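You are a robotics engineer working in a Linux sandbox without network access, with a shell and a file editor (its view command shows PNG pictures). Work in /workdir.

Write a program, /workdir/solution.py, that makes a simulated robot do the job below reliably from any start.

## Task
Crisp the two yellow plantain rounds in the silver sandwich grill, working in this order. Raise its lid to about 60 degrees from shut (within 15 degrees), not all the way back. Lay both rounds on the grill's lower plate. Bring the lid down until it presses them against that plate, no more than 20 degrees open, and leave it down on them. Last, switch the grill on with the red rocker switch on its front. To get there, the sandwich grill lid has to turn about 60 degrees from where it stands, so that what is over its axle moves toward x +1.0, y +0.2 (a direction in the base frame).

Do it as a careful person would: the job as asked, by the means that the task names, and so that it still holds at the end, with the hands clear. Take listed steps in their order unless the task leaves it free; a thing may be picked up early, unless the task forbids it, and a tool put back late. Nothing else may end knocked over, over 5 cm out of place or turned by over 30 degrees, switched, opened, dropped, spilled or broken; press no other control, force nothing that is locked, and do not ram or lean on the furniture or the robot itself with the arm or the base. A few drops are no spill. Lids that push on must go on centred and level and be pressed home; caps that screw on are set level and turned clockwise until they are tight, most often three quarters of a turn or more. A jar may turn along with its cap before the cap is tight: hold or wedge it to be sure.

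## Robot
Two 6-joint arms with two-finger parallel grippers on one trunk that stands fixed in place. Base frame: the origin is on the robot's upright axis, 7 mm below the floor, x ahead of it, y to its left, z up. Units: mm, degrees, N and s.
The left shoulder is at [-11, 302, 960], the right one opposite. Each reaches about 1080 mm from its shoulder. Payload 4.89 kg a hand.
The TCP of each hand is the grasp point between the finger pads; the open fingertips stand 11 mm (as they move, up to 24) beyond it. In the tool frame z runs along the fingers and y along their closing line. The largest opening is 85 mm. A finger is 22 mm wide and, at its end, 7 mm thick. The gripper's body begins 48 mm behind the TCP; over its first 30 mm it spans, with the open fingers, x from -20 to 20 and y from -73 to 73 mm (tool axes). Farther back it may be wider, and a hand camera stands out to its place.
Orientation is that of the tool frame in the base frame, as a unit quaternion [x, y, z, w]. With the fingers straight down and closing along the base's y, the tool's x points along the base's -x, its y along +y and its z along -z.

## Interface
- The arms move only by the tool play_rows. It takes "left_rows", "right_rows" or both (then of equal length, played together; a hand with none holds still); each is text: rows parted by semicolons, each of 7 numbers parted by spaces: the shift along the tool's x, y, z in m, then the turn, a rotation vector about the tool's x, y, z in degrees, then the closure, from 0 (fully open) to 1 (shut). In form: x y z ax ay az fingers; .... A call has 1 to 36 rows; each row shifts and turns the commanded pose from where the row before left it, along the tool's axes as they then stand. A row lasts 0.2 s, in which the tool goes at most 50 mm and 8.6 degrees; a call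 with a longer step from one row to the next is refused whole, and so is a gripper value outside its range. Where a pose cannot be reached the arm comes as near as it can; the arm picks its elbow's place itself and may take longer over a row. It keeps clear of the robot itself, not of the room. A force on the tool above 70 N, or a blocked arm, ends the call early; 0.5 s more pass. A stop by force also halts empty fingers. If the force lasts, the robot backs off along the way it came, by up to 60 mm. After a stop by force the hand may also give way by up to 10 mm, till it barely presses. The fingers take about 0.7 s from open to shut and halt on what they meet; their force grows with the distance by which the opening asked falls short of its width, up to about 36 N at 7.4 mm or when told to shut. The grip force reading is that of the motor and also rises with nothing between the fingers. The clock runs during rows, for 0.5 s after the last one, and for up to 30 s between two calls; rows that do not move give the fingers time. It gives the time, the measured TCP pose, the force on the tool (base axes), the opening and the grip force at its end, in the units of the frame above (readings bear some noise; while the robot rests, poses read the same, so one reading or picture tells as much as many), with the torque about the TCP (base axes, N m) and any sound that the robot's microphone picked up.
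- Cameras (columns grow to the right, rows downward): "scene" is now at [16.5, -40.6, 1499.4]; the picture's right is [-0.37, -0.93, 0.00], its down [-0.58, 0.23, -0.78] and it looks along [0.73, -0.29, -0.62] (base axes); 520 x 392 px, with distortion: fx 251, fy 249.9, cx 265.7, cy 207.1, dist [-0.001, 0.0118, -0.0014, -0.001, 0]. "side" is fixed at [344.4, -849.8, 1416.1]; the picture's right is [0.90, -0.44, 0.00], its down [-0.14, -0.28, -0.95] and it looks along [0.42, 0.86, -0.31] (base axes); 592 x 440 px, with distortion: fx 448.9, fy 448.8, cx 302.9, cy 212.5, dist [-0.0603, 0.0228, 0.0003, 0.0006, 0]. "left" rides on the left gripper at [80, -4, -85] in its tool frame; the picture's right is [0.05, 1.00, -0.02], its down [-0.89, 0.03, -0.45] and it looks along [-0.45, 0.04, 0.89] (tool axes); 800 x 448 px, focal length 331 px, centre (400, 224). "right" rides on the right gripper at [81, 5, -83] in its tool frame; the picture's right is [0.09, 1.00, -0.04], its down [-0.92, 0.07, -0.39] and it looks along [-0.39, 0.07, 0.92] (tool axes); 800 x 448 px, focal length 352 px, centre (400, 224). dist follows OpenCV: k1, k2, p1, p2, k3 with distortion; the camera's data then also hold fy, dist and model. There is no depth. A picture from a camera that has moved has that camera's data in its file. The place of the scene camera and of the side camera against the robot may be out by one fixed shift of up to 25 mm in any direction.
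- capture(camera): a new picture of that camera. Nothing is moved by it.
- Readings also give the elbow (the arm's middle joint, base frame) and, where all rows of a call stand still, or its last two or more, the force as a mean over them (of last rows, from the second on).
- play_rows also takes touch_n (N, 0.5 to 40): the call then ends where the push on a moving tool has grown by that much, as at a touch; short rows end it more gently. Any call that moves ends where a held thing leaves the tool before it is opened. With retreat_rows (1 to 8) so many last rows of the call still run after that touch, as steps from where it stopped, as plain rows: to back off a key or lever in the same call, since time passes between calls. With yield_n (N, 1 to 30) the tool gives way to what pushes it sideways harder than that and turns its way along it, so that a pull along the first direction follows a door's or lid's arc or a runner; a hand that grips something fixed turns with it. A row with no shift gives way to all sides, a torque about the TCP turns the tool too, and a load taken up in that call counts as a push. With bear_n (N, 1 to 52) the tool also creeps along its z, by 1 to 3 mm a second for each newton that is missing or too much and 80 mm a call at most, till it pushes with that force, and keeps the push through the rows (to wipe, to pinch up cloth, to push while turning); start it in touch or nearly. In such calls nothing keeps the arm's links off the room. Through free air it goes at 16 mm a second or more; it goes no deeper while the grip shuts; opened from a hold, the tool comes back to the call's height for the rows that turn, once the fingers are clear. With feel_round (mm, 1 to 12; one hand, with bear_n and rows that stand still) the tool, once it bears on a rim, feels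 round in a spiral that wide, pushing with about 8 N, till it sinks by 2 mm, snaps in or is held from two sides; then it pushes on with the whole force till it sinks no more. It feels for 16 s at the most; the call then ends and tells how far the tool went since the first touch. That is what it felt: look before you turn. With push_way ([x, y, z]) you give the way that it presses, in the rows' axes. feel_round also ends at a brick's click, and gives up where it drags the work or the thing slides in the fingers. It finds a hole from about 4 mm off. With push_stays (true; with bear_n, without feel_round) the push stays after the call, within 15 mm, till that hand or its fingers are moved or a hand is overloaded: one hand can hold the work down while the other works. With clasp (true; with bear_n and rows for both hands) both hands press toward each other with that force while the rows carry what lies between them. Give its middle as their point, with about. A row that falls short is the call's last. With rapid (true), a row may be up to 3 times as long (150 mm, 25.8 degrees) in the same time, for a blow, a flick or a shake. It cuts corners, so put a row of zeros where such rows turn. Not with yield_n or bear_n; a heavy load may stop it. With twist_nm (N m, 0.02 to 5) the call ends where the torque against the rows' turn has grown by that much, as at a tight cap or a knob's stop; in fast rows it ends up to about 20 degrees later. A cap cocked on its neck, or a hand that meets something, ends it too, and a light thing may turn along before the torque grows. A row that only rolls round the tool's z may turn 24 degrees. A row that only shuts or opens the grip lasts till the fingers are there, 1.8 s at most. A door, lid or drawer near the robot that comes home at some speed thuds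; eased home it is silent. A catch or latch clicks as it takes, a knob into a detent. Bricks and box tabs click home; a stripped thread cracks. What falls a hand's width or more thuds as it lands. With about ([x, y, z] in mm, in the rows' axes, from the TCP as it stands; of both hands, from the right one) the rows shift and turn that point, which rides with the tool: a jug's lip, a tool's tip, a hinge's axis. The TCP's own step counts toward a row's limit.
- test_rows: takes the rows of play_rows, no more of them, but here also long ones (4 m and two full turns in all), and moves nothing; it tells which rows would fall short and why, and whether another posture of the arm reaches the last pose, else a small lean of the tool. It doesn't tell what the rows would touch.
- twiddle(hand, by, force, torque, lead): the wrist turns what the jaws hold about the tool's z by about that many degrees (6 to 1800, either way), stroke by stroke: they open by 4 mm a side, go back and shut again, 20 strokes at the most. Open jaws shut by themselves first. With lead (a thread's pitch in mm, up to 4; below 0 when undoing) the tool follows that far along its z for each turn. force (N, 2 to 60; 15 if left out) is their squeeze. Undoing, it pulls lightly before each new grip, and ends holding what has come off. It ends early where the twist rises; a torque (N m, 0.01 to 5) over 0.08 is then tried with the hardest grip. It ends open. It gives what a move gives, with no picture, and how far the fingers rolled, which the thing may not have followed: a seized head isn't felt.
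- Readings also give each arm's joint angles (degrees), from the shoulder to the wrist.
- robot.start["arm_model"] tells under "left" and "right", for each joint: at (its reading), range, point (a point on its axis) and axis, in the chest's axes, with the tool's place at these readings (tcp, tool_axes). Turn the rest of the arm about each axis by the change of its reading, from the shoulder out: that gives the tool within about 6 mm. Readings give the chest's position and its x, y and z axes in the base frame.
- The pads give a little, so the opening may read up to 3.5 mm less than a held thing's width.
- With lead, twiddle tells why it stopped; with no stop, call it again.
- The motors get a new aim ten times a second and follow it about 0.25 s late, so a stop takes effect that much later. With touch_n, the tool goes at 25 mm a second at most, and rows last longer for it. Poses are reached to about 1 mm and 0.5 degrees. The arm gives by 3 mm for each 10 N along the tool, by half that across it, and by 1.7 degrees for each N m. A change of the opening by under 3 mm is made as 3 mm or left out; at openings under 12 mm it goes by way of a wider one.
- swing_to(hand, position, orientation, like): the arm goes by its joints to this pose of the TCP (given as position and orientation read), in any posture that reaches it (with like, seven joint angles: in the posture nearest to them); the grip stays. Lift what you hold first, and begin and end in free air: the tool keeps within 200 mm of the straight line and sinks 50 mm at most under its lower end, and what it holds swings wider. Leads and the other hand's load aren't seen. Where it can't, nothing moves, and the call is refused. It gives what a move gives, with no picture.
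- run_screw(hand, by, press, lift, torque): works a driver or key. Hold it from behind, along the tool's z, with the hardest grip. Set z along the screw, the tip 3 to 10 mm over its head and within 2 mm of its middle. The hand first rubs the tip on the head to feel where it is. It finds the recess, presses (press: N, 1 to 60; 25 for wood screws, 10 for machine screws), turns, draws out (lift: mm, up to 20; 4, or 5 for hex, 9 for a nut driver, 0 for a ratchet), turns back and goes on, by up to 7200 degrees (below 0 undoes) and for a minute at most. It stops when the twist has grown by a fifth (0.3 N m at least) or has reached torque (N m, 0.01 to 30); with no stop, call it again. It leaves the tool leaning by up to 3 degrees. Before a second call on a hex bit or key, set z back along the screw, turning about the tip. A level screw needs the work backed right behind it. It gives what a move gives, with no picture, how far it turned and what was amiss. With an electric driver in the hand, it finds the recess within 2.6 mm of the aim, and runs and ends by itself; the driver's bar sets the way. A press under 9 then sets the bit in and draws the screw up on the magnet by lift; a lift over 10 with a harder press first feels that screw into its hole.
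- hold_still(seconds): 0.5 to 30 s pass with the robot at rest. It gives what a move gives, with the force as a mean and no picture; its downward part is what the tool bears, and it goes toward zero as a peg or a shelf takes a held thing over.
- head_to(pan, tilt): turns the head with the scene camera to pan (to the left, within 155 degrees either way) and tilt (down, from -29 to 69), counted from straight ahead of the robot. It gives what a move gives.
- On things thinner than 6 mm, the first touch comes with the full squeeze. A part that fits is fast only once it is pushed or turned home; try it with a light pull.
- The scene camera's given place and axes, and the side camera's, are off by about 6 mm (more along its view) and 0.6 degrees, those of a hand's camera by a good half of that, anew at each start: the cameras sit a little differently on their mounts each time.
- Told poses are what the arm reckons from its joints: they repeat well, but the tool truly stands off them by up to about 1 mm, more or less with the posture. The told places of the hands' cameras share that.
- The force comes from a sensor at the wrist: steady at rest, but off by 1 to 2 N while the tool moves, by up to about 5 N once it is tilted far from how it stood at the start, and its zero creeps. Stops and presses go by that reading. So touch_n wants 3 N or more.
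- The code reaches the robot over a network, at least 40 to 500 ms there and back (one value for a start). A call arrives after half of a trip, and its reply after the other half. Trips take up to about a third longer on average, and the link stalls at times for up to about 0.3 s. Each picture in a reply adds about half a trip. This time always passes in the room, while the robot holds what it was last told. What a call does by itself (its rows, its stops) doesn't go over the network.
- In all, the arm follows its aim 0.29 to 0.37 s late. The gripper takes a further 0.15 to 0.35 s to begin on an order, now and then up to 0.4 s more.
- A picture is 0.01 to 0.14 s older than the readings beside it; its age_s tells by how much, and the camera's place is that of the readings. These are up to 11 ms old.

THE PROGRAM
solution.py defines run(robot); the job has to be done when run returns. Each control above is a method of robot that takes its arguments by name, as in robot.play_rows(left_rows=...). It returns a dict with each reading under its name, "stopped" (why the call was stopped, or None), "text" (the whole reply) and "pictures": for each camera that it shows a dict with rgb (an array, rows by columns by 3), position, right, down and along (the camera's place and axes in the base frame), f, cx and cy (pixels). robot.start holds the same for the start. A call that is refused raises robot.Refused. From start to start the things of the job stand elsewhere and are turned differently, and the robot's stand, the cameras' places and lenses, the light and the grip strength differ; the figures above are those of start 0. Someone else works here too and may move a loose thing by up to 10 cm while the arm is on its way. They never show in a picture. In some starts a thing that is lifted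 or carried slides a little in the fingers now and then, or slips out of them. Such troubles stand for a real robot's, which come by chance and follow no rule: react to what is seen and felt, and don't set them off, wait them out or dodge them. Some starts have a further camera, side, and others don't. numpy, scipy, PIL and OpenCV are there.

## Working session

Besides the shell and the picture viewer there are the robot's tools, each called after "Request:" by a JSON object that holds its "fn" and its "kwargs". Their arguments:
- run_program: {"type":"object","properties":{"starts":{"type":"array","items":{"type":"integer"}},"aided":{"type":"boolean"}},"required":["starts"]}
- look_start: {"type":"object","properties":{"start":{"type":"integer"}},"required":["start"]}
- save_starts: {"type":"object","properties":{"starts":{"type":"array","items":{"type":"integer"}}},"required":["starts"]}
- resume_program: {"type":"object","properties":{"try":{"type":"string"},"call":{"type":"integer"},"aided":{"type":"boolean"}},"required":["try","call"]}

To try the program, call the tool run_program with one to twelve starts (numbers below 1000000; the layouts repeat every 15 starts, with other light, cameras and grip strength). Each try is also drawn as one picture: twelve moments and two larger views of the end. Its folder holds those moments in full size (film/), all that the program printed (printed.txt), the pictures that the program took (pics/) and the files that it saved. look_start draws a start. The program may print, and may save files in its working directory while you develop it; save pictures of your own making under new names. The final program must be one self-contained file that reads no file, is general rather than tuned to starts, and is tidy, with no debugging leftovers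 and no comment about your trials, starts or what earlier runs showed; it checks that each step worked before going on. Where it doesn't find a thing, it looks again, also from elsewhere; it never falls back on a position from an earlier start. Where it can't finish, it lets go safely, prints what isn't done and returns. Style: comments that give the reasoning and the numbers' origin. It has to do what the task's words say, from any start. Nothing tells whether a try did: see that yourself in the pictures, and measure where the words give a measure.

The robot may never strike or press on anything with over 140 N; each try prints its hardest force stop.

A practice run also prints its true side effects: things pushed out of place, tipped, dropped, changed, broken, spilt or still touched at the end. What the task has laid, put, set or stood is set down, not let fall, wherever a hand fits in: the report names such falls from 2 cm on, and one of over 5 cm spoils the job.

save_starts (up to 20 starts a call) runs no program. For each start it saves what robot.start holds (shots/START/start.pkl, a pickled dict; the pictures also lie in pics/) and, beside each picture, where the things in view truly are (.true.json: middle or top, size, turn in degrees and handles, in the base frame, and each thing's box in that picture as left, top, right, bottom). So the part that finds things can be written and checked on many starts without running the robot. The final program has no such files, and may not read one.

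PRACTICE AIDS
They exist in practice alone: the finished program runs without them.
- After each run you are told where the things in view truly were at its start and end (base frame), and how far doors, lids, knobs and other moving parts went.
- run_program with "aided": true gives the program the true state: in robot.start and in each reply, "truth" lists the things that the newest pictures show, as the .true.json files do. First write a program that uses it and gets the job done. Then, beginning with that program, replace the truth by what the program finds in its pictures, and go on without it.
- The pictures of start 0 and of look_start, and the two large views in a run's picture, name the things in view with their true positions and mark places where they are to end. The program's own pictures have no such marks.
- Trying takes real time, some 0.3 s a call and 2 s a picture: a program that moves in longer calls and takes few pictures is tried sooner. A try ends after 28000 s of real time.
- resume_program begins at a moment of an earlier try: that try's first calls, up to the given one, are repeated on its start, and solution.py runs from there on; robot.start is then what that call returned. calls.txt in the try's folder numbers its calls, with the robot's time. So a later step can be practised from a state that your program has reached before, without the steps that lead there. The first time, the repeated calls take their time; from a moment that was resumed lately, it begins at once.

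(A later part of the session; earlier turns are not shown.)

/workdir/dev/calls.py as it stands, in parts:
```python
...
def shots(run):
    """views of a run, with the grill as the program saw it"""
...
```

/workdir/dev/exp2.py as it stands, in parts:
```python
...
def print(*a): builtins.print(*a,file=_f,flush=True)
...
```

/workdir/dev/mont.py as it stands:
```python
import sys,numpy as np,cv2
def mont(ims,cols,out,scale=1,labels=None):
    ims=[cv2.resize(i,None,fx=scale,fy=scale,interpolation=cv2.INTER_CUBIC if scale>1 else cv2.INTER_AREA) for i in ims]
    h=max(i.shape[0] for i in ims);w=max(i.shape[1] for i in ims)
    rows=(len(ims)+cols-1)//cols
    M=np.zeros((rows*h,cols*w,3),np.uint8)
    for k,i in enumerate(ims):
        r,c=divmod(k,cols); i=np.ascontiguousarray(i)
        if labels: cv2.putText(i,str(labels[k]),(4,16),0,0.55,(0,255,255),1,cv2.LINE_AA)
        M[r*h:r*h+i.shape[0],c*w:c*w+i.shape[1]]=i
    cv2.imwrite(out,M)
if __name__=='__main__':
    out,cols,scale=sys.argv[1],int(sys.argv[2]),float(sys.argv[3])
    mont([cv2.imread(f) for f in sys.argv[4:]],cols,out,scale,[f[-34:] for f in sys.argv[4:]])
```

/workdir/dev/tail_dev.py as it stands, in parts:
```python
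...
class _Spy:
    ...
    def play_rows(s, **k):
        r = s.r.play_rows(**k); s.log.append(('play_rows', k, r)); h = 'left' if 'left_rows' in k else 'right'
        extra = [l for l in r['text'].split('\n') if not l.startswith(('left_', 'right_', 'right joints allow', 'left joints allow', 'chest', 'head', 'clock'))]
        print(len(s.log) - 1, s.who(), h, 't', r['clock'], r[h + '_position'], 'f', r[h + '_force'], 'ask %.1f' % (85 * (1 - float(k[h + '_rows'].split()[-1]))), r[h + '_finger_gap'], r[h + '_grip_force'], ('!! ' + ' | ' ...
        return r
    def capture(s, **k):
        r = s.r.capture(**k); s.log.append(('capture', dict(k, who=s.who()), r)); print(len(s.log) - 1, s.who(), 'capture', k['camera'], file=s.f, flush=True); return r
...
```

Request:
{"fn": "run_program", "kwargs": {"starts": [9,13,2,3,4,6,14], "aided": true}}

```text
start 9: the program ran to its end; ended at 216 s after 135 calls; force stops 0; side effects: round broken; picture: runs/009_start9/film.png
truly, at the start (base frame, mm): sandwich grill lid middle [835.0, -139.0, 999.0], turned to -0.0 degrees (shut 0.0, open 100.0); fried plantain round middle [507.0, -275.0, 920.0], turned 115.0 degrees; fried plantain round middle [576.0, -265.0, 920.0], turned -81.0 degrees; sandwich grill switch middle [741.0, -229.0, 938.0], turned to -7.0 degrees (shut -7.0, open 7.0)
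truly, at the end (base frame, mm): sandwich grill lid middle [837.0, -139.0, 1010.0], turned to 5.6 degrees (shut 0.0, open 100.0); fried plantain round middle [822.0, -109.0, 980.0], turned 135.0 degrees; sandwich grill plate top [842.0, -139.0, 967.0], turned -87.0 degrees; fried plantain round middle [825.0, -174.0, 980.0], turned -77.0 degrees; sandwich grill switch middle [741.0, -229.0, 937.0], turned to 7.0 degrees (shut -7.0, open 7.0); front right burner grate middle [530.0, 252.0, 921.0], turned -93.0 degrees; front right burner cap middle [530.0, 252.0, 919.0], turned -93.0 degrees; front right burner knob middle [376.0, 208.0, 833.0], turned to 0.0 degrees (shut 0.0, open 190.0); back right burner knob middle [378.0, 295.0, 833.0], turned to 0.0 degrees (shut 0.0, open 190.0)
truly, parts that move: sandwich grill lid turns from 0 (shut) to 100 (open) degrees: -0 at the start, -0 to 60.2 on the way, 5.6 at the end; sandwich grill switch turns from -7 (shut) to 7 (open) degrees: -7 at the start, -7 to 7 on the way, 7 at the end; front right burner knob turns from 0 (shut) to 190 (open) degrees: 0 at the start, 0 to 0 on the way, 0 at the end; back right burner knob turns from 0 (shut) to 190 (open) degrees: 0 at the start, 0 to 0 on the way, 0 at the end; coffee maker switch turns from -7 (shut) to 7 (open) degrees: -7 at the start, -7 to -7 on the way, -7 at the end; coffee maker lid turns from 0 (shut) to 100 (open) degrees: -0 at the start, -0 to -0 on the way, -0 at the end
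Done: the lid lies on both rounds at 5 degrees, the lamp is lit.

start 13: the program ran to its end; ended at 141 s after 88 calls; force stops 0; side effects: round broken; picture: runs/009_start13/film.png
truly, at the start (base frame, mm): sandwich grill lid middle [803.0, -148.0, 998.0], turned to -0.0 degrees (shut 0.0, open 100.0); fried plantain round middle [613.0, -312.0, 919.0], turned -92.0 degrees; fried plantain round middle [523.0, -297.0, 919.0], turned 116.0 degrees; sandwich grill switch middle [718.0, -247.0, 936.0], turned to -7.0 degrees (shut -7.0, open 7.0); front right burner grate middle [466.0, 201.0, 920.0], turned -84.0 degrees; front right burner cap middle [466.0, 201.0, 918.0], turned -84.0 degrees
truly, at the end (base frame, mm): sandwich grill lid middle [805.0, -148.0, 1009.0], turned to 5.5 degrees (shut 0.0, open 100.0); fried plantain round middle [796.0, -186.0, 979.0], turned -40.0 degrees; fried plantain round middle [789.0, -121.0, 979.0], turned 144.0 degrees; sandwich grill switch middle [718.0, -247.0, 936.0], turned to 7.0 degrees (shut -7.0, open 7.0); front right burner grate middle [466.0, 201.0, 920.0], turned -84.0 degrees; front right burner cap middle [466.0, 201.0, 918.0], turned -84.0 degrees; front right burner knob middle [313.0, 154.0, 832.0], turned to 0.0 degrees (shut 0.0, open 190.0); back right burner knob middle [307.0, 241.0, 832.0], turned to 0.0 degrees (shut 0.0, open 190.0); hood fan switch middle [635.0, 200.0, 1613.0], turned to -7.0 degrees (shut -7.0, open 7.0); hood light switch middle [640.0, 131.0, 1613.0], turned to -7.0 degrees (shut -7.0, open 7.0); back right burner grate middle [701.0, 229.0, 920.0], turned -88.0 degrees; back right burner cap middle [701.0, 228.0, 918.0], turned -88.0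 degrees
truly, parts that move: sandwich grill lid turns from 0 (shut) to 100 (open) degrees: -0 at the start, -0 to 59.8 on the way, 5.5 at the end; sandwich grill switch turns from -7 (shut) to 7 (open) degrees: -7 at the start, -7 to 7 on the way, 7 at the end; front right burner knob turns from 0 (shut) to 190 (open) degrees: 0 at the start, 0 to 0 on the way, 0 at the end; back right burner knob turns from 0 (shut) to 190 (open) degrees: 0 at the start, 0 to 0 on the way, 0 at the end; coffee maker switch turns from -7 (shut) to 7 (open) degrees: -7 at the start, -7 to -7 on the way, -7 at the end; coffee maker lid turns from 0 (shut) to 100 (open) degrees: -0 at the start, -0 to -0 on the way, -0 at the end; hood fan switch turns from -7 (shut) to 7 (open) degrees: -7 at the start, -7 to -7 on the way, -7 at the end; hood light switch turns from -7 (shut) to 7 (open) degrees: -7 at the start, -7 to -7 on the way, -7 at the end
Done: the lid lies on both rounds at 5 degrees, the lamp is lit.

start 2: the program ran to its end; ended at 133 s after 71 calls; force stops 0; side effects: round broken; picture: runs/009_start2/film.png
truly, at the start (base frame, mm): sandwich grill lid middle [832.0, -137.0, 1002.0], turned to -0.0 degrees (shut 0.0, open 100.0); fried plantain round middle [473.0, -221.0, 923.0], turned 32.0 degrees; fried plantain round middle [494.0, -380.0, 923.0], turned 156.0 degrees; sandwich grill switch middle [743.0, -232.0, 940.0], turned to -7.0 degrees (shut -7.0, open 7.0); front right burner grate middle [503.0, 226.0, 924.0], turned -89.0 degrees; front right burner cap middle [503.0, 226.0, 922.0], turned -89.0 degrees
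truly, at the end (base frame, mm): sandwich grill lid middle [834.0, -136.0, 1013.0], turned to 5.6 degrees (shut 0.0, open 100.0); fried plantain round middle [818.0, -107.0, 983.0], turned 47.0 degrees; sandwich grill plate top [839.0, -136.0, 970.0], turned -84.0 degrees; fried plantain round middle [827.0, -171.0, 983.0], turned -168.0 degrees; sandwich grill switch middle [743.0, -232.0, 940.0], turned to 7.0 degrees (shut -7.0, open 7.0); front right burner grate middle [503.0, 226.0, 924.0], turned -89.0 degrees; front right burner cap middle [503.0, 226.0, 922.0], turned -89.0 degrees; front right burner knob middle [354.0, 184.0, 836.0], turned to 0.0 degrees (shut 0.0, open 190.0); back right burner knob middle [351.0, 271.0, 836.0], turned to 0.0 degrees (shut 0.0, open 190.0)
truly, parts that move: sandwich grill lid turns from 0 (shut) to 100 (open) degrees: -0 at the start, -0 to 60.1 on the way, 5.6 at the end; sandwich grill switch turns from -7 (shut) to 7 (open) degrees: -7 at the start, -7 to 7 on the way, 7 at the end; front right burner knob turns from 0 (shut) to 190 (open) degrees: 0 at the start, 0 to 0 on the way, 0 at the end; back right burner knob turns from 0 (shut) to 190 (open) degrees: 0 at the start, 0 to 0 on the way, 0 at the end; coffee maker switch turns from -7 (shut) to 7 (open) degrees: -7 at the start, -7 to -7 on the way, -7 at the end; coffee maker lid turns from 0 (shut) to 100 (open) degrees: -0 at the start, -0 to -0 on the way, -0 at the end
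Done: the lid lies on both rounds at 5 degrees, the lamp is lit.

start 3: the program ran to its end; ended at 149 s after 67 calls; force stops 0; side effects: none; picture: runs/009_start3/film.png
truly, at the start (base frame, mm): sandwich grill lid middle [830.0, -136.0, 1011.0], turned to -0.0 degrees (shut 0.0, open 100.0); fried plantain round middle [597.0, -528.0, 933.0], turned 54.0 degrees; fried plantain round middle [611.0, -155.0, 933.0], turned 99.0 degrees; sandwich grill switch middle [744.0, -234.0, 950.0], turned to -7.0 degrees (shut -7.0, open 7.0); front right burner grate middle [490.0, 216.0, 933.0], turned -83.0 degrees; front right burner cap middle [490.0, 216.0, 932.0], turned -83.0 degrees
truly, at the end (base frame, mm): sandwich grill lid middle [832.0, -135.0, 1023.0], turned to 5.6 degrees (shut 0.0, open 100.0); fried plantain round middle [815.0, -107.0, 993.0], turned 107.0 degrees; sandwich grill plate top [837.0, -135.0, 980.0], turned -82.0 degrees; fried plantain round middle [825.0, -172.0, 993.0], turned 117.0 degrees; sandwich grill switch middle [744.0, -234.0, 950.0], turned to 7.0 degrees (shut -7.0, open 7.0); front right burner grate middle [490.0, 216.0, 933.0], turned -83.0 degrees; front right burner cap middle [490.0, 216.0, 932.0], turned -83.0 degrees
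truly, parts that move: sandwich grill lid turns from 0 (shut) to 100 (open) degrees: -0 at the start, -0 to 60.1 on the way, 5.6 at the end; sandwich grill switch turns from -7 (shut) to 7 (open) degrees: -7 at the start, -7 to 7 on the way, 7 at the end; front right burner knob turns from 0 (shut) to 190 (open) degrees: 0 at the start, 0 to 0 on the way, 0 at the end; back right burner knob turns from 0 (shut) to 190 (open) degrees: 0 at the start, 0 to 0 on the way, 0 at the end; coffee maker switch turns from -7 (shut) to 7 (open) degrees: -7 at the start, -7 to -7 on the way, -7 at the end; coffee maker lid turns from 0 (shut) to 100 (open) degrees: -0 at the start, -0 to -0 on the way, -0 at the end; microwave door turns from 0 (shut) to 100 (open) degrees: 0 at the start, 0 to 0 on the way, 0 at the end; left hot plate knob turns from 0 (shut) to 180 (open) degrees: 0 at the start, 0 to 0 on the way, 0 at the end
Done: the lid lies on both rounds at 6 degrees, the lamp is lit.

start 4: the program ran to its end; ended at 127 s after 67 calls; force stops 0; side effects: none; picture: runs/009_start4/film.png
truly, at the start (base frame, mm): sandwich grill lid middle [850.0, -135.0, 1003.0], turned to -0.0 degrees (shut 0.0, open 100.0); fried plantain round middle [642.0, -188.0, 925.0], turned 27.0 degrees; fried plantain round middle [506.0, -401.0, 925.0], turned 124.0 degrees; sandwich grill switch middle [763.0, -232.0, 942.0], turned to -7.0 degrees (shut -7.0, open 7.0); front right burner grate middle [517.0, 229.0, 925.0], turned -82.0 degrees; front right burner cap middle [517.0, 229.0, 924.0], turned -82.0 degrees
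truly, at the end (base frame, mm): sandwich grill lid middle [852.0, -135.0, 1014.0], turned to 5.5 degrees (shut 0.0, open 100.0); fried plantain round middle [844.0, -172.0, 984.0], turned 48.0 degrees; sandwich grill plate top [857.0, -134.0, 972.0], turned -83.0 degrees; fried plantain round middle [835.0, -109.0, 984.0], turned 161.0 degrees; sandwich grill switch middle [763.0, -232.0, 941.0], turned to 7.0 degrees (shut -7.0, open 7.0); front right burner grate middle [517.0, 229.0, 925.0], turned -82.0 degrees; front right burner cap middle [517.0, 229.0, 924.0], turned -82.0 degrees; front right burner knob middle [366.0, 177.0, 838.0], turned to 0.0 degrees (shut 0.0, open 190.0); back right burner knob middle [361.0, 264.0, 838.0], turned to 0.0 degrees (shut 0.0, open 190.0)
truly, parts that move: sandwich grill lid turns from 0 (shut) to 100 (open) degrees: -0 at the start, -0 to 59.8 on the way, 5.5 at the end; sandwich grill switch turns from -7 (shut) to 7 (open) degrees: -7 at the start, -7 to 7 on the way, 7 at the end; front right burner knob turns from 0 (shut) to 190 (open) degrees: 0 at the start, 0 to 0 on the way, 0 at the end; back right burner knob turns from 0 (shut) to 190 (open) degrees: 0 at the start, 0 to 0 on the way, 0 at the end; coffee maker switch turns from -7 (shut) to 7 (open) degrees: -7 at the start, -7 to -7 on the way, -7 at the end; coffee maker lid turns from 0 (shut) to 100 (open) degrees: -0 at the start, -0 to -0 on the way, -0 at the end
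Done: the lid lies on both rounds at 5 degrees, the lamp is lit.

start 6: the program ran to its end; ended at 234 s after 166 calls; force stops 0; side effects: round on the floor; picture: runs/009_start6/film.png
truly, at the start (base frame, mm): sandwich grill lid middle [882.0, -72.0, 1001.0], turned to -0.0 degrees (shut 0.0, open 100.0); fried plantain round middle [618.0, -372.0, 923.0], turned -1.0 degrees; fried plantain round middle [556.0, -230.0, 923.0], turned 93.0 degrees; sandwich grill switch middle [798.0, -171.0, 940.0], turned to -7.0 degrees (shut -7.0, open 7.0)
truly, at the end (base frame, mm): sandwich grill lid middle [884.0, -71.0, 1012.0], turned to 5.1 degrees (shut 0.0, open 100.0); fried plantain round middle [867.0, -44.0, 982.0], turned 177.0 degrees; sandwich grill plate top [889.0, -71.0, 970.0], turned -81.0 degrees; fried plantain round middle [-291.0, -607.0, 18.0], turned -44.0 degrees; sandwich grill switch middle [798.0, -171.0, 940.0], turned to -7.0 degrees (shut -7.0, open 7.0); front right burner grate middle [543.0, 280.0, 923.0], turned -85.0 degrees; front right burner cap middle [543.0, 280.0, 922.0], turned -85.0 degrees; front right burner knob middle [389.0, 226.0, 836.0], turned to 0.0 degrees (shut 0.0, open 190.0); back right burner knob middle [382.0, 312.0, 836.0], turned to 0.0 degrees (shut 0.0, open 190.0)
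truly, parts that move: sandwich grill lid turns from 0 (shut) to 100 (open) degrees: -0 at the start, -0 to 60.2 on the way, 5.1 at the end; sandwich grill switch turns from -7 (shut) to 7 (open) degrees: -7 at the start, -7 to -7 on the way, -7 at the end; front right burner knob turns from 0 (shut) to 190 (open) degrees: 0 at the start, 0 to 0 on the way, 0 at the end; back right burner knob turns from 0 (shut) to 190 (open) degrees: 0 at the start, 0 to 0 on the way, 0 at the end; coffee maker switch turns from -7 (shut) to 7 (open) degrees: -7 at the start, -7 to -7 on the way, -7 at the end; coffee maker lid turns from 0 (shut) to 100 (open) degrees: -0 at the start, -0 to -0 on the way, -0 at the end; microwave door turns from 0 (shut) to 100 (open) degrees: 0 at the start, 0 to 0 on the way, 0 at the end; left hot plate knob turns from 0 (shut) to 180 (open) degrees: 0 at the start, 0 to 0 on the way, 0 at the end
Stopped: the rounds did not both get to their places on the plate. Not done: lay the rounds on the plate, bring the lid down on them, switch on.

start 14: the program ran to its end; ended at 147 s after 72 calls; force stops 0; side effects: round broken; picture: runs/009_start14/film.png
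truly, at the start (base frame, mm): sandwich grill lid middle [883.0, -144.0, 994.0], turned to -0.0 degrees (shut 0.0, open 100.0); fried plantain round middle [748.0, -554.0, 916.0], turned 117.0 degrees; fried plantain round middle [718.0, -401.0, 916.0], turned -8.0 degrees; sandwich grill switch middle [799.0, -243.0, 933.0], turned to -7.0 degrees (shut -7.0, open 7.0); hood light switch middle [716.0, 133.0, 1610.0], turned to -7.0 degrees (shut -7.0, open 7.0)
truly, at the end (base frame, mm): sandwich grill lid middle [885.0, -143.0, 1005.0], turned to 5.6 degrees (shut 0.0, open 100.0); fried plantain round middle [879.0, -181.0, 976.0], turned 173.0 degrees; sandwich grill plate top [890.0, -143.0, 963.0], turned -81.0 degrees; fried plantain round middle [869.0, -117.0, 975.0], turned 35.0 degrees; sandwich grill switch middle [799.0, -243.0, 933.0], turned to 7.0 degrees (shut -7.0, open 7.0); front right burner grate middle [532.0, 214.0, 916.0], turned -97.0 degrees; front right burner cap middle [532.0, 214.0, 915.0], turned -97.0 degrees; back right burner knob middle [382.0, 239.0, 829.0], turned to 0.0 degrees (shut 0.0, open 190.0); front right burner knob middle [389.0, 153.0, 829.0], turned to 0.0 degrees (shut 0.0, open 190.0)
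truly, parts that move: sandwich grill lid turns from 0 (shut) to 100 (open) degrees: -0 at the start, -0 to 60 on the way, 5.6 at the end; sandwich grill switch turns from -7 (shut) to 7 (open) degrees: -7 at the start, -7 to 7 on the way, 7 at the end; hood light switch turns from -7 (shut) to 7 (open) degrees: -7 at the start, -7 to -7 on the way, -7 at the end; back right burner knob turns from 0 (shut) to 190 (open) degrees: 0 at the start, 0 to 0 on the way, 0 at the end; front right burner knob turns from 0 (shut) to 190 (open) degrees: 0 at the start, 0 to 0 on the way, 0 at the end; coffee maker switch turns from -7 (shut) to 7 (open) degrees: -7 at the start, -7 to -7 on the way, -7 at the end; coffee maker lid turns from 0 (shut) to 100 (open) degrees: -0 at the start, -0 to -0 on the way, -0 at the end; microwave door turns from 0 (shut) to 100 (open) degrees: 0 at the start, 0 to 0 on the way, 0 at the end
Done: the lid lies on both rounds at 5 degrees, the lamp is lit.
```

```bash
cd /workdir && for s in 9 13 2 14 6 3 4; do echo "== $s"; grep -E "fingers<grip|nudge<pick|carry<lay|!!" runs/009_start$s/full.txt | sed -E 's/ right t / /; s/; the commanded pose is now the measured one//; s/\(right hand\)//; s/ f \[[^]]*\]//' | cut -c1-170 | head -32; done
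```

```text
== 9
20 fingers<grip 35.2 [501.1, -277.2, 935.2] ask 33.1 34.0 1.9 
21 nudge<pick 36.6 [482.3, -283.3, 968.8] ask 33.1 34.0 2.6 
23 carry<lay_rounds 41.0 [817.6, -112.8, 1011.5] ask 33.1 34.0 2.4 
25 set_down<lay_rounds 45.4 [817.2, -113.0, 995.2] ask 33.1 34.0 2.2 !! stopped in row 15 : the force on the tool changed by as much as was asked; the commanded pose now 
37 fingers<grip 62.7 [569.2, -266.8, 935.6] ask 33.0 28.9 20.7 
38 nudge<pick 63.6 [559.7, -269.3, 952.3] ask 33.0 34.0 0.1 !! stopped in row 2 : the held thing left the tool
40 carry<lay_rounds 67.2 [819.7, -179.2, 1011.4] ask 33.0 34.0 0.0 
52 fingers<grip 83.1 [568.7, -264.9, 934.7] ask 31.1 31.4 0.1 
53 fingers<grip 84.7 [568.7, -264.9, 934.8] ask 50.0 50.3 0.0 
54 fingers<grip 86.1 [568.7, -265.0, 934.8] ask 30.3 31.1 0.4 
55 fingers<grip 87.6 [568.7, -265.0, 934.8] ask 50.0 49.6 0.0 
56 fingers<grip 89.0 [568.5, -265.0, 935.2] ask 29.5 26.6 25.7 
57 nudge<pick 90.1 [551.9, -263.6, 963.4] ask 29.5 30.0 0.1 !! stopped in row 3 : the held thing left the tool
69 fingers<grip 105.7 [569.8, -268.8, 935.5] ask 30.3 30.0 0.0 
70 fingers<grip 107.2 [569.8, -268.8, 935.5] ask 50.0 50.0 0.1 
71 fingers<grip 108.8 [569.7, -268.8, 935.5] ask 29.5 30.0 0.0 
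72 fingers<grip 110.2 [569.7, -268.8, 935.6] ask 50.0 50.0 0.2 
73 fingers<grip 111.7 [569.6, -268.8, 935.5] ask 28.7 29.6 0.2 
74 nudge<pick 113.1 [554.1, -280.7, 970.1] ask 28.7 29.6 0.5 
76 carry<lay_rounds 116.9 [819.7, -178.4, 1012.2] ask 28.7 29.6 0.9 
91 fingers<grip 140.0 [818.8, -178.0, 995.9] ask 30.3 30.3 0.1 
92 fingers<grip 141.6 [818.8, -178.0, 996.0] ask 50.0 50.3 0.0 
93 fingers<grip 143.0 [818.8, -178.0, 996.0] ask 29.5 29.6 0.4 
94 fingers<grip 144.5 [818.8, -178.0, 996.0] ask 50.0 50.3 0.0 
95 fingers<grip 146.1 [818.8, -178.0, 996.0] ask 28.7 28.9 1.7 
96 nudge<pick 147.5 [803.2, -190.4, 1030.0] ask 28.7 29.2 1.3 
98 carry<lay_rounds 149.0 [819.6, -178.2, 1012.0] ask 28.7 28.9 1.5 
130 nudge<press_rocker 206.9 [717.6, -231.2, 938.7] ask 0.0 0.0 30.4 !! heard: click
== 13
20 fingers<grip 32.8 [515.1, -299.1, 937.2] ask 32.9 33.6 5.5 
21 nudge<pick 34.1 [496.3, -304.2, 970.9] ask 32.9 33.6 5.8 
23 carry<lay_rounds 38.2 [782.5, -125.5, 1012.2] ask 32.9 33.6 5.2 
37 fingers<grip 59.1 [603.8, -313.8, 936.1] ask 33.0 33.6 0.0 !! stopped in row 1 : the held thing left the tool
38 fingers<grip 60.0 [603.8, -313.8, 936.1] ask 33.0 33.6 0.1 
39 fingers<grip 61.2 [603.8, -313.8, 936.1] ask 50.0 50.8 0.0 
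40 fingers<grip 62.5 [603.8, -313.8, 936.1] ask 32.2 32.8 0.1 
41 fingers<grip 63.8 [603.8, -313.7, 936.1] ask 50.0 50.8 0.1 
42 fingers<grip 65.1 [603.7, -313.7, 936.2] ask 31.4 31.6 0.1 
43 nudge<pick 66.3 [584.2, -317.2, 970.6] ask 31.4 31.6 0.0 
55 fingers<grip 81.3 [607.7, -311.3, 935.8] ask 30.3 30.0 0.1 
56 fingers<grip 82.8 [607.7, -311.3, 935.8] ask 50.0 50.0 0.0 
57 fingers<grip 84.2 [607.7, -311.4, 935.8] ask 29.5 30.0 0.0 
58 fingers<grip 85.5 [607.7, -311.3, 935.8] ask 50.0 50.0 0.1 
59 fingers<grip 86.8 [607.7, -311.4, 935.8] ask 28.7 29.2 1.0 
60 nudge<pick 88.0 [587.7, -307.6, 970.3] ask 28.7 29.2 1.3 
62 carry<lay_rounds 92.2 [791.4, -189.5, 1012.7] ask 28.7 29.2 1.5 
83 nudge<press_rocker 132.7 [693.9, -250.8, 939.2] ask 0.0 0.0 24.5 !! heard: click
== 2
20 fingers<grip 36.1 [466.8, -225.1, 939.4] ask 33.1 34.6 4.0 
21 nudge<pick 37.5 [448.8, -233.8, 973.3] ask 33.1 34.6 4.3 
23 carry<lay_rounds 42.2 [812.1, -111.5, 1016.6] ask 33.1 34.6 4.3 
25 set_down<lay_rounds 46.8 [812.6, -111.7, 999.1] ask 33.1 34.6 4.3 !! stopped in row 16 : the force on the tool changed by as much as was asked; the commanded pose now 
37 fingers<grip 65.4 [485.7, -380.8, 938.4] ask 33.0 42.5 0.1 !! stopped in row 1 : the held thing left the tool
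38 fingers<grip 66.4 [485.7, -380.8, 938.4] ask 33.0 33.1 0.1 
39 fingers<grip 67.8 [485.7, -380.8, 938.4] ask 50.0 50.0 0.1 
40 fingers<grip 69.2 [485.7, -380.8, 938.4] ask 32.2 32.0 0.4 
41 fingers<grip 70.7 [485.7, -380.8, 938.4] ask 50.0 50.0 0.0 
42 fingers<grip 72.3 [485.6, -380.8, 938.4] ask 31.4 31.7 1.3 
43 nudge<pick 73.7 [465.3, -382.6, 972.7] ask 31.4 31.7 1.1 
45 carry<lay_rounds 78.7 [820.8, -175.8, 1014.6] ask 31.4 31.7 1.5 
66 nudge<press_rocker 123.4 [719.7, -234.7, 943.1] ask 0.0 0.0 35.1 !! heard: click
== 14
20 fingers<grip 40.1 [710.4, -401.5, 930.2] ask 33.1 34.4 4.2 
21 nudge<pick 41.7 [690.8, -402.6, 964.4] ask 33.1 34.4 4.5 
23 carry<lay_rounds 46.8 [863.2, -121.6, 1007.2] ask 33.1 34.4 4.6 
37 fingers<grip 73.4 [741.2, -552.6, 930.0] ask 32.9 32.8 0.0 !! stopped in row 1 : the held thing left the tool
38 fingers<grip 74.5 [741.2, -552.6, 930.1] ask 32.9 32.8 0.0 
39 fingers<grip 76.0 [741.2, -552.6, 930.1] ask 50.0 50.1 0.1 
40 fingers<grip 77.6 [741.2, -552.7, 930.1] ask 32.1 31.9 0.0 
41 fingers<grip 79.1 [741.2, -552.7, 930.2] ask 50.0 50.1 0.0 
42 fingers<grip 80.7 [741.1, -552.7, 930.2] ask 31.3 31.1 0.6 
43 nudge<pick 82.2 [721.6, -548.4, 964.7] ask 31.3 31.1 0.3 
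45 carry<lay_rounds 88.1 [874.1, -185.4, 1006.5] ask 31.3 31.1 0.7 
67 nudge<press_rocker 136.7 [775.4, -247.2, 933.0] ask 0.0 0.0 27.5 !! heard: click
== 6
20 fingers<grip 36.7 [548.7, -232.0, 938.8] ask 32.7 34.4 4.1 
21 nudge<pick 38.0 [530.0, -238.4, 973.5] ask 32.7 32.9 0.0 
23 back_out<lay_rounds 38.7 [530.0, -238.3, 974.4] ask 32.7 32.9 0.0 !! heard: thud, thud | stopped in row 1 : the held thing left the tool
34 fingers<grip 56.3 [610.5, -372.0, 938.6] ask 33.0 34.4 4.5 
35 nudge<pick 57.8 [590.8, -373.6, 973.2] ask 33.0 33.2 0.1 !! stopped in row 3 : the held thing left the tool
47 fingers<grip 74.2 [646.2, -401.8, 938.1] ask 33.0 34.1 2.8 
48 nudge<pick 75.6 [627.0, -402.2, 973.0] ask 33.0 34.1 3.0 
50 carry<lay_rounds 80.7 [861.1, -48.8, 1016.4] ask 33.0 34.1 2.8 
52 set_down<lay_rounds 85.4 [861.1, -48.6, 998.2] ask 33.0 34.1 3.8 !! stopped in row 17 : the force on the tool changed by as much as was asked; the commanded pose now l
112 pick<lay_rounds 153.7 [345.2, -442.8, 1120.7] ask 65.0 65.1 0.0 !! right hand out of reach, approached as far as the arm can: row 6 (row 6: the arm would meet the rob
126 pick<lay_rounds 171.2 [342.3, -457.3, 1098.4] ask 65.0 65.1 0.0 !! right hand out of reach, approached as far as the arm can: row 7 (row 7: the arm would meet the rob
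155 pick<lay_rounds 205.7 [341.6, -464.8, 1092.6] ask 65.0 65.1 0.1 !! right hand out of reach, approached as far as the arm can: row 7 (row 7: the arm would meet the rob
== 3
20 fingers<grip 42.9 [589.1, -525.5, 948.1] ask 32.9 33.9 2.6 
21 nudge<pick 44.6 [569.6, -522.0, 982.5] ask 32.9 33.9 2.4 
23 carry<lay_rounds 51.2 [809.9, -112.4, 1022.6] ask 32.9 33.9 2.4 
37 fingers<grip 78.6 [604.7, -157.4, 948.2] ask 33.0 34.5 3.1 
38 nudge<pick 80.4 [586.2, -165.8, 982.6] ask 33.0 34.5 3.2 
40 carry<lay_rounds 85.2 [820.0, -177.0, 1024.1] ask 33.0 34.5 3.6 
62 nudge<press_rocker 137.8 [720.9, -238.1, 950.9] ask 0.0 0.0 38.3 !! heard: click
== 4
20 fingers<grip 36.9 [500.1, -401.4, 940.2] ask 33.0 33.6 6.0 
21 nudge<pick 38.4 [479.6, -401.9, 974.5] ask 33.0 33.6 6.2 
23 carry<lay_rounds 43.9 [830.5, -112.5, 1016.1] ask 33.0 33.6 5.6 
37 fingers<grip 66.7 [635.6, -190.1, 940.7] ask 33.1 33.9 4.1 
38 nudge<pick 68.1 [617.4, -197.0, 974.9] ask 33.1 33.9 3.6 
40 carry<lay_rounds 71.7 [838.3, -176.2, 1016.0] ask 33.1 33.9 3.9 
62 nudge<press_rocker 117.4 [739.2, -235.5, 943.6] ask 0.0 0.0 38.9 !! heard: click
```

```bash
cd /workdir/dev && python3 - <<'E'
import calls,main as M,cv2,numpy as np
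from mont import mont
ims=[];lab=[]
for s,I in ((9,(35,39,50)),(13,(35,44,53)),(2,(35,44)),(14,(35,44)),(6,(22,36))):
    S=calls.shots(f'../runs/009_start{s}')
    for i in I:
        d=S[i];v=d['view']
        t=min(d['rounds'],key=lambda t:np.linalg.norm(np.array(t['centre'])-d['tcp']))
        print(s,i,d['who'],d['tcp'],d['gap'],{k:t[k] for k in t if k!='name'})
        ims.append(cv2.resize(np.ascontiguousarray(v.rgb[140:380,280:520,::-1]),None,fx=1.3,fy=1.3,interpolation=cv2.INTER_CUBIC));lab.append(f'{s}/{i}')
mont(ims,4,'/workdir/pics/m.png',1,lab)
E
```

```text
9 35 pick<lay_rounds [ 569.2 -267.6  981.1] 65.1 {'centre': [576.0, -265.0, 920.0], 'size': [36.0, 37.0, 26.0], 'yaw': -81.0, 'tilt': 0, 'foot_top_z': [907.0, 933.0]}
9 39 see_held<pick [ 559.7 -269.3  952.3] 34.0 {'centre': [576.0, -264.0, 920.0], 'size': [36.0, 37.0, 26.0], 'yaw': -81.0, 'tilt': 0, 'foot_top_z': [907.0, 933.0]}
9 50 pick<lay_rounds [ 567.8 -264.5  981. ] 65.1 {'centre': [576.0, -264.0, 920.0], 'size': [36.0, 37.0, 26.0], 'yaw': -81.0, 'tilt': 0, 'foot_top_z': [907.0, 933.0]}
13 35 pick<lay_rounds [ 606.2 -314.5  980.8] 65.2 {'centre': [613.0, -312.0, 919.0], 'size': [35.0, 36.0, 26.0], 'yaw': -92.0, 'tilt': 0, 'foot_top_z': [906.0, 932.0]}
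13 44 see_held<pick [ 584.2 -317.2  970.6] 31.6 {'centre': [613.0, -312.0, 919.0], 'size': [35.0, 36.0, 26.0], 'yaw': -93.0, 'tilt': 0, 'foot_top_z': [906.0, 932.0]}
13 53 pick<lay_rounds [ 607.3 -311.1  980.1] 64.8 {'centre': [613.0, -312.0, 919.0], 'size': [35.0, 36.0, 26.0], 'yaw': -93.0, 'tilt': 0, 'foot_top_z': [906.0, 932.0]}
2 35 pick<lay_rounds [ 487.7 -380.4  984.2] 65.2 {'centre': [494.0, -380.0, 923.0], 'size': [36.0, 37.0, 26.0], 'yaw': 156.0, 'tilt': 0, 'foot_top_z': [910.0, 936.0]}
2 44 see_held<pick [ 465.3 -382.6  972.7] 31.7 {'centre': [474.0, -382.0, 958.0], 'size': [36.0, 37.0, 26.0], 'yaw': 156.0, 'tilt': 0, 'foot_top_z': [945.0, 971.0]}
14 35 pick<lay_rounds [ 741.1 -552.5  976. ] 65.2 {'centre': [748.0, -554.0, 916.0], 'size': [35.0, 36.0, 26.0], 'yaw': 117.0, 'tilt': 0, 'foot_top_z': [903.0, 929.0]}
14 44 see_held<pick [ 721.6 -548.4  964.7] 31.1 {'centre': [729.0, -550.0, 950.0], 'size': [35.0, 36.0, 26.0], 'yaw': 117.0, 'tilt': 0, 'foot_top_z': [937.0, 963.0]}
6 22 see_held<pick [ 530.  -238.4  973.5] 32.9 {'centre': [618.0, -372.0, 923.0], 'size': [35.0, 36.0, 26.0], 'yaw': -1.0, 'tilt': 0, 'foot_top_z': [910.0, 936.0]}
6 36 see_held<pick [ 590.8 -373.6  973.2] 33.2 {'centre': [656.0, -399.0, 925.0], 'size': [35.0, 36.0, 26.0], 'yaw': 134.0, 'tilt': 178, 'foot_top_z': [911.0, 939.0]}
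```

View /workdir/pics/m.png

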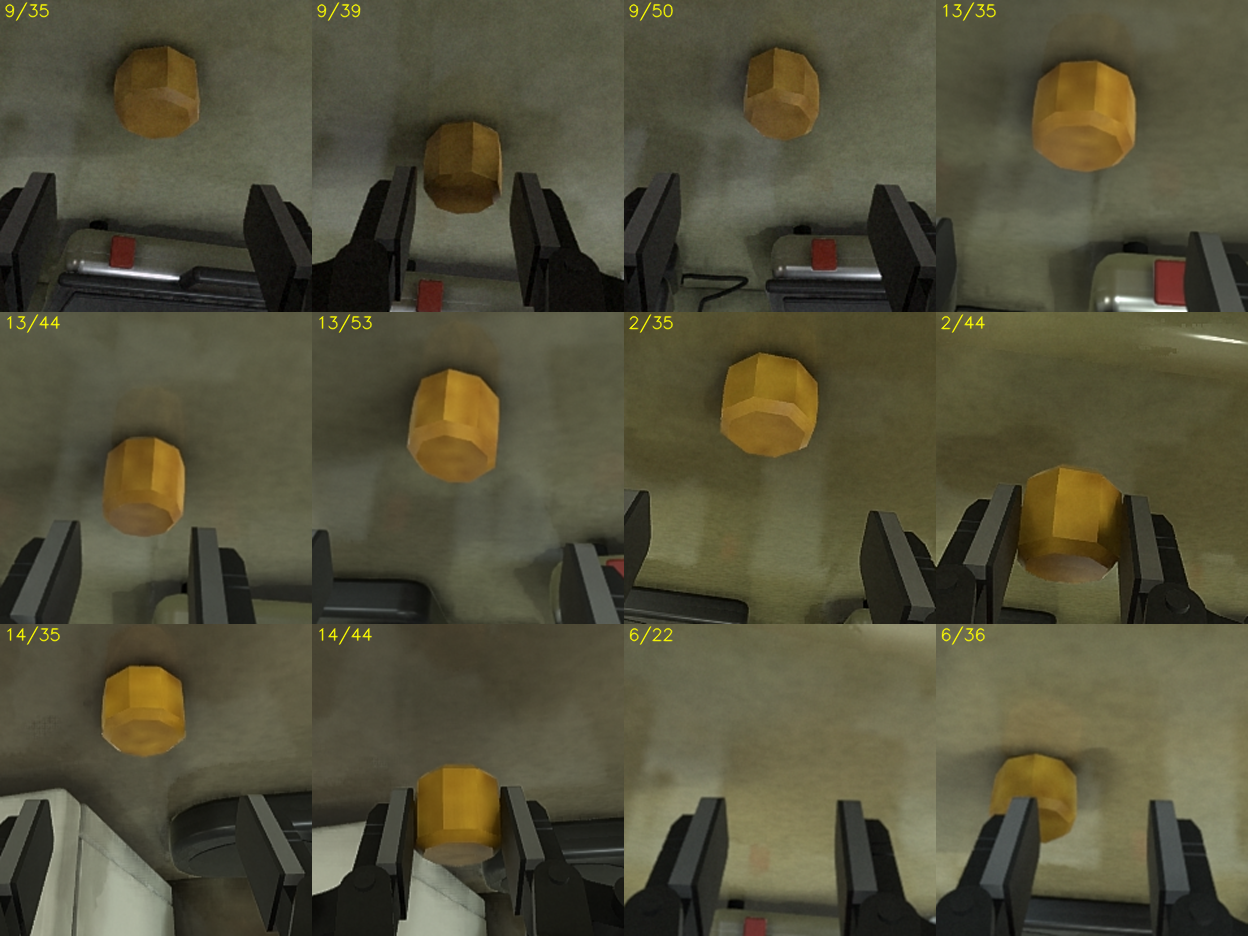

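```bash
cd /workdir && cat > solution.py <<'E'
def run(robot):
    t=[robot.start['clock']]
    def f(*asks):
        r=robot.play_rows(right_rows='; '.join('0 0 0 0 0 0 %.6f'%(1-a/85) for a in asks))
        dt=r['clock']-t[0];t[0]=r['clock']
        return '%.1f/%.1f%s'%(r['right_finger_gap'],r['right_grip_force'],'S' if r['stopped'] else ''),dt
    for a in (36,35.4,35,34.6,34.2,33.8,33.4,33.0):
        o=[]
        for k in range(5):
            x,dt=f(a);y,_=f(a,a,a,a,a);f(65)
            o.append('%s (%.1f) %s'%(x,dt,y))
        print(a,' | '.join(o))
E
```

```text
(no output)
```

Request:
{"fn": "resume_program", "kwargs": {"try": "009_start13", "call": 19}}

```text
start 13: the program ran to its end; ended at 212 s after 120 calls; force stops 0; side effects: round broken; grill lid is still touched; picture: runs/010_start13/film.png
truly, at the start (base frame, mm): sandwich grill lid middle [803.0, -148.0, 998.0], turned to -0.0 degrees (shut 0.0, open 100.0); fried plantain round middle [613.0, -312.0, 919.0], turned -92.0 degrees; fried plantain round middle [523.0, -297.0, 919.0], turned 116.0 degrees; sandwich grill switch middle [718.0, -247.0, 936.0], turned to -7.0 degrees (shut -7.0, open 7.0); front right burner grate middle [466.0, 201.0, 920.0], turned -84.0 degrees; front right burner cap middle [466.0, 201.0, 918.0], turned -84.0 degrees
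truly, at the end (base frame, mm): sandwich grill lid middle [873.0, -138.0, 1089.0], turned to 59.7 degrees (shut 0.0, open 100.0); fried plantain round middle [613.0, -312.0, 919.0], turned -92.0 degrees; sandwich grill plate top [810.0, -147.0, 966.0], turned -82.0 degrees; fried plantain round middle [523.0, -298.0, 919.0], turned 116.0 degrees; sandwich grill switch middle [718.0, -247.0, 936.0], turned to -7.0 degrees (shut -7.0, open 7.0); sandwich grill plug middle [1013.0, -117.0, 1055.0], turned -86.0 degrees; sandwich grill middle [801.0, -149.0, 949.0], turned -82.0 degrees; coffee maker switch middle [798.0, -397.0, 958.0], turned to -7.0 degrees (shut -7.0, open 7.0); sandwich grill cord middle [944.0, -131.0, 938.0]; coffee maker plug middle [1030.0, -342.0, 1136.0], turned -86.0 degrees; coffee maker lid middle [858.0, -467.0, 1158.0], turned to -0.0 degrees (shut 0.0, open 100.0); coffee maker middle [858.0, -470.0, 1029.0], turned -4.0 degrees; coffee maker cord middle [986.0, -343.0, 966.0]
truly, parts that move: sandwich grill lid turns from 0 (shut) to 100 (open) degrees: -0 at the start, -0 to 59.8 on the way, 59.7 at the end; sandwich grill switch turns from -7 (shut) to 7 (open) degrees: -7 at the start, -7 to -7 on the way, -7 at the end; front right burner knob turns from 0 (shut) to 190 (open) degrees: 0 at the start, 0 to 0 on the way, 0 at the end; back right burner knob turns from 0 (shut) to 190 (open) degrees: 0 at the start, 0 to 0 on the way, 0 at the end; coffee maker switch turns from -7 (shut) to 7 (open) degrees: -7 at the start, -7 to -7 on the way, -7 at the end; coffee maker lid turns from 0 (shut) to 100 (open) degrees: -0 at the start, -0 to -0 on the way, -0 at the end
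36 36.4/0.1 (1.4) 36.4/0.1 | 36.4/0.0 (1.5) 36.4/0.0 | 36.4/0.0 (1.3) 36.4/0.1 | 36.4/0.0 (1.5) 36.4/0.1 | 36.4/0.1 (1.3) 36.4/0.1
35.4 35.6/0.4 (1.3) 35.6/0.9 | 35.6/0.8 (1.3) 35.6/0.3 | 35.6/0.1 (1.3) 35.6/0.2 | 35.6/0.3 (1.4) 35.6/0.7 | 35.6/0.1 (1.3) 35.6/0.1
35 35.6/0.0 (1.2) 35.6/0.0 | 35.6/0.1 (1.4) 35.6/0.0 | 35.6/0.1 (1.4) 35.6/0.0 | 35.6/0.0 (1.4) 35.6/0.1 | 35.6/0.1 (1.4) 35.6/0.1
34.6 35.2/1.2 (1.4) 35.2/1.1 | 35.2/0.8 (1.2) 35.2/0.7 | 35.2/0.2 (1.4) 35.2/1.2 | 35.2/0.4 (1.4) 35.2/0.0 | 34.8/0.8 (1.4) 34.8/1.4
34.2 35.2/1.0 (1.4) 35.2/0.7 | 34.4/2.1 (1.5) 34.4/1.9 | 34.8/1.3 (1.5) 34.8/1.6 | 35.2/0.9 (1.5) 35.2/0.5 | 34.8/2.1 (1.5) 34.8/1.7
33.8 33.6/0.1S (2.1) 33.6/0.2 | 33.6/0.0 (1.3) 33.6/0.0 | 33.6/0.1 (1.5) 33.6/0.0 | 33.6/0.0 (1.3) 33.6/0.0 | 33.6/0.0 (1.5) 33.6/0.0
33.4 33.6/0.0 (1.2) 33.6/0.0 | 33.6/0.0 (1.3) 33.6/0.0 | 33.6/0.1 (1.4) 33.6/0.1 | 33.6/0.0 (1.3) 33.6/0.1 | 33.6/0.1 (1.4) 33.6/0.1
33.0 32.8/0.1 (1.4) 32.8/0.0 | 32.8/0.0 (1.3) 32.8/0.0 | 32.8/0.1 (1.4) 32.8/0.1 | 32.8/0.1 (1.5) 32.8/0.1 | 32.8/0.0 (1.4) 32.8/0.1
```

```bash
cd /workdir && cat > solution.py <<'E'
def run(robot):
    def f(a,dx=0):
        return robot.play_rows(right_rows='0 0 0 0 0 %f %.6f'%(dx,1-a/85))
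    r=robot.test_rows(right_rows='0 0 0 0 0 0 0.2');print(list(r.keys()),r['text'][:200])
    quick='right_finger_gap' in r
    s=1
    for a in (33,33,33.4,33.4,33.8,33.8,33,33,32,32,31,31):
        f(85);s=-s
        t0=robot.hold_still(seconds=0.5)['clock']
        R=[f(a,0.3*s)]
        for k in range(10 if quick else 6): R.append(robot.test_rows(right_rows='0 0 0 0 0 0 0.2') if quick else robot.capture(camera='scene'))
        print(a,'t %.1f-%.1f'%(R[0]['clock']-t0,R[-1]['clock']-t0),' '.join('%.1f/%.1f%s'%(r['right_finger_gap'],r['right_grip_force'],'S' if r['stopped'] else '') for r in R))
E
grep -n -A14 "left the tool" runs/006_start4/full.txt | grep -E "shut|lift|carry" | cut -c1-140;  grep -E "^(shut|lift|carry)" runs/006_start1/full.txt runs/006_start4/full.txt | cut -c1-150
```

```text
10:carry t 13.6 err [-0.2 42.3 28.8] [-0.05  0.25  0.11] f [-1.9 -1.4  1.1] tq [0.14, -0.13, 0.04] gap 26.9 0.1 J [11.0, 13.1, 0.0, 113.6, 1
19-shut t 29.1 err [ 0.   0.1 -0.5] [0. 0. 0.] f [-1.  -1.3  2.2] tq [0.1, 0.0, 0.05] gap 29.7 9.9 J [1.8, 15.0, 0.0, 116.8, 155.6, 71.5, -3
20-carry t 32.2 err [ 0.3  0.5 -0.5] [0.1  0.   0.04] f [-1.1 -1.1  1.7] tq [0.04, -0.01, 0.02] gap 29.7 10.1 J [1.8, 14.1, 0.0, 116.2, 154.
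30:carry t 46.1 err [ 0.4  1.7 28.4] [0.12 0.21 0.2 ] f [-2.7 -1.8  0.3] tq [0.2, -0.29, 0.12] gap 27.2 0.1 J [-22.2, -16.4, 0.0, 141.5, 152
39-shut t 64.5 err [-0.1  0.1  0.1] [-0.11 -0.1  -0.41] f [-2.2 -1.5  1.4] tq [0.13, -0.15, 0.05] gap 27.7 0.0 J [-29.0, -11.6, 0.0, 143.4, 
40-carry t 67.4 err [ 0.  -0.6  0.1] [ 0.12 -0.    0.28] f [-1.8 -1.3  1.2] tq [0.11, -0.14, 0.05] gap 27.7 0.1 J [-29.3, -13.1, 0.0, 142.4,
runs/006_start1/full.txt:shut t 10.1 err [-0.1  0.   0.3] [0. 0. 0.] f [ 0.6 -0.2  0.2] tq [0.03, 0.06, 0.1] gap 34.0 2.9 J [-18.3, -5.9, 0.0, 143.5, 
runs/006_start1/full.txt:carry t 12.8 err [ 0.2 -0.5 -0.6] [-0.16 -0.17  0.25] f [1.1 0.5 0. ] tq [-0.08, 0.17, 0.04] gap 33.6 2.7 J [-18.7, -7.4, 0.0
runs/006_start1/full.txt:shut t 23.9 err [-0.2 -0.2  0.1] [0. 0. 0.] f [-0.5 -0.1  0.8] tq [0.0, -0.03, 0.06] gap 33.6 2.0 J [-25.0, -7.0, 0.0, 141.7,
runs/006_start1/full.txt:carry t 26.8 err [-0.1 -0.4  0.2] [-0.13  0.19  0.04] f [-0.1 -0.1  0.7] tq [-0.03, 0.06, 0.06] gap 33.6 2.4 J [-25.1, -8.6, 
runs/006_start1/full.txt:shut t 38.4 err [0.  0.7 0.5] [ 0.09 -0.1   0.14] f [0.6 0.2 3.6] tq [-0.02, 0.07, 0.06] gap 33.6 6.6 J [-5.7, 11.1, 0.0, 125
runs/006_start1/full.txt:carry t 41.1 err [ 0.5  0.1 -1. ] [-0.1  -0.07 -0.15] f [-0.1 -0.9  0.4] tq [0.1, 0.05, 0.14] gap 33.2 6.1 J [-5.7, 10.2, 0.0
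runs/006_start1/full.txt:shut t 52.6 err [0.  0.  0.2] [0. 0. 0.] f [-0.3  0.   1.2] tq [0.01, 0.02, 0.09] gap 34.0 3.8 J [-10.7, 10.9, 0.0, 123.9, 15
runs/006_start1/full.txt:carry t 55.3 err [ 0.7  0.4 -0.2] [-0.01  0.28 -0.05] f [ 0.2 -0.5  0.2] tq [0.06, 0.06, 0.1] gap 34.0 3.1 J [-10.5, 10.0, 0.
runs/006_start4/full.txt:shut t 11.7 err [-0.4 -0.2  0.5] [ 0.39 -0.29  0.09] f [-1.8 -1.2  4.2] tq [0.14, -0.14, 0.04] gap 29.1 8.4 J [6.0, 14.6, 0.0
runs/006_start4/full.txt:carry t 13.6 err [-0.2 42.3 28.8] [-0.05  0.25  0.11] f [-1.9 -1.4  1.1] tq [0.14, -0.13, 0.04] gap 26.9 0.1 J [11.0, 13.1, 0
runs/006_start4/full.txt:shut t 29.1 err [ 0.   0.1 -0.5] [0. 0. 0.] f [-1.  -1.3  2.2] tq [0.1, 0.0, 0.05] gap 29.7 9.9 J [1.8, 15.0, 0.0, 116.8, 155
runs/006_start4/full.txt:carry t 32.2 err [ 0.3  0.5 -0.5] [0.1  0.   0.04] f [-1.1 -1.1  1.7] tq [0.04, -0.01, 0.02] gap 29.7 10.1 J [1.8, 14.1, 0.0,
runs/006_start4/full.txt:shut t 45.0 err [-0.2  0.   0. ] [ 0.11 -0.11  0.03] f [-3.4 -1.9  1.5] tq [0.21, -0.31, 0.13] gap 26.3 41.5 J [-22.5, -11.0,
runs/006_start4/full.txt:carry t 46.1 err [ 0.4  1.7 28.4] [0.12 0.21 0.2 ] f [-2.7 -1.8  0.3] tq [0.2, -0.29, 0.12] gap 27.2 0.1 J [-22.2, -16.4, 0.0
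runs/006_start4/full.txt:shut t 64.5 err [-0.1  0.1  0.1] [-0.11 -0.1  -0.41] f [-2.2 -1.5  1.4] tq [0.13, -0.15, 0.05] gap 27.7 0.0 J [-29.0, -11.6, 
runs/006_start4/full.txt:carry t 67.4 err [ 0.  -0.6  0.1] [ 0.12 -0.    0.28] f [-1.8 -1.3  1.2] tq [0.11, -0.14, 0.05] gap 27.7 0.1 J [-29.3, -13.1,
```

Request:
{"fn": "resume_program", "kwargs": {"try": "009_start13", "call": 19}}

```text
start 13: the program crashed; ended at 36 s after 10 calls; force stops 0; side effects: grill lid is still touched; round is still touched; picture: runs/011_start13/film.png
truly, at the start (base frame, mm): sandwich grill lid middle [803.0, -148.0, 998.0], turned to -0.0 degrees (shut 0.0, open 100.0); fried plantain round middle [613.0, -312.0, 919.0], turned -92.0 degrees; fried plantain round middle [523.0, -297.0, 919.0], turned 116.0 degrees; sandwich grill switch middle [718.0, -247.0, 936.0], turned to -7.0 degrees (shut -7.0, open 7.0); front right burner grate middle [466.0, 201.0, 920.0], turned -84.0 degrees; front right burner cap middle [466.0, 201.0, 918.0], turned -84.0 degrees
truly, at the end (base frame, mm): sandwich grill lid middle [874.0, -138.0, 1089.0], turned to 59.8 degrees (shut 0.0, open 100.0); fried plantain round middle [613.0, -312.0, 919.0], turned -92.0 degrees; sandwich grill plate top [810.0, -147.0, 966.0], turned -82.0 degrees; fried plantain round middle [523.0, -297.0, 919.0], turned 116.0 degrees; sandwich grill switch middle [718.0, -247.0, 936.0], turned to -7.0 degrees (shut -7.0, open 7.0); sandwich grill plug middle [1013.0, -117.0, 1055.0], turned -86.0 degrees; sandwich grill middle [801.0, -149.0, 949.0], turned -82.0 degrees; coffee maker switch middle [798.0, -397.0, 958.0], turned to -7.0 degrees (shut -7.0, open 7.0); sandwich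 grill cord middle [944.0, -131.0, 938.0]; coffee maker plug middle [1030.0, -342.0, 1136.0], turned -86.0 degrees; coffee maker lid middle [858.0, -467.0, 1158.0], turned to -0.0 degrees (shut 0.0, open 100.0); coffee maker middle [858.0, -470.0, 1029.0], turned -4.0 degrees; coffee maker cord middle [986.0, -343.0, 966.0]
truly, parts that move: sandwich grill lid turns from 0 (shut) to 100 (open) degrees: -0 at the start, -0 to 59.8 on the way, 59.8 at the end; sandwich grill switch turns from -7 (shut) to 7 (open) degrees: -7 at the start, -7 to -7 on the way, -7 at the end; coffee maker switch turns from -7 (shut) to 7 (open) degrees: -7 at the start, -7 to -7 on the way, -7 at the end; coffee maker lid turns from 0 (shut) to 100 (open) degrees: -0 at the start, -0 to -0 on the way, -0 at the end
['stopped', 'text', 'every row is in reach', 'pictures'] every row is in reach
Traceback (most recent call last):
  File "solution.py", line 12, in run
    print(a,'t %.1f-%.1f'%(R[0]['clock']-t0,R[-1]['clock']-t0),' '.join('%.1f/%.1f%s'%(r['right_finger_gap'],r['right_grip_force'],'S' if r['stopped'] else '') for r in R))
                                            ~~~~~^^^^^^^^^
KeyError: 'clock'
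```

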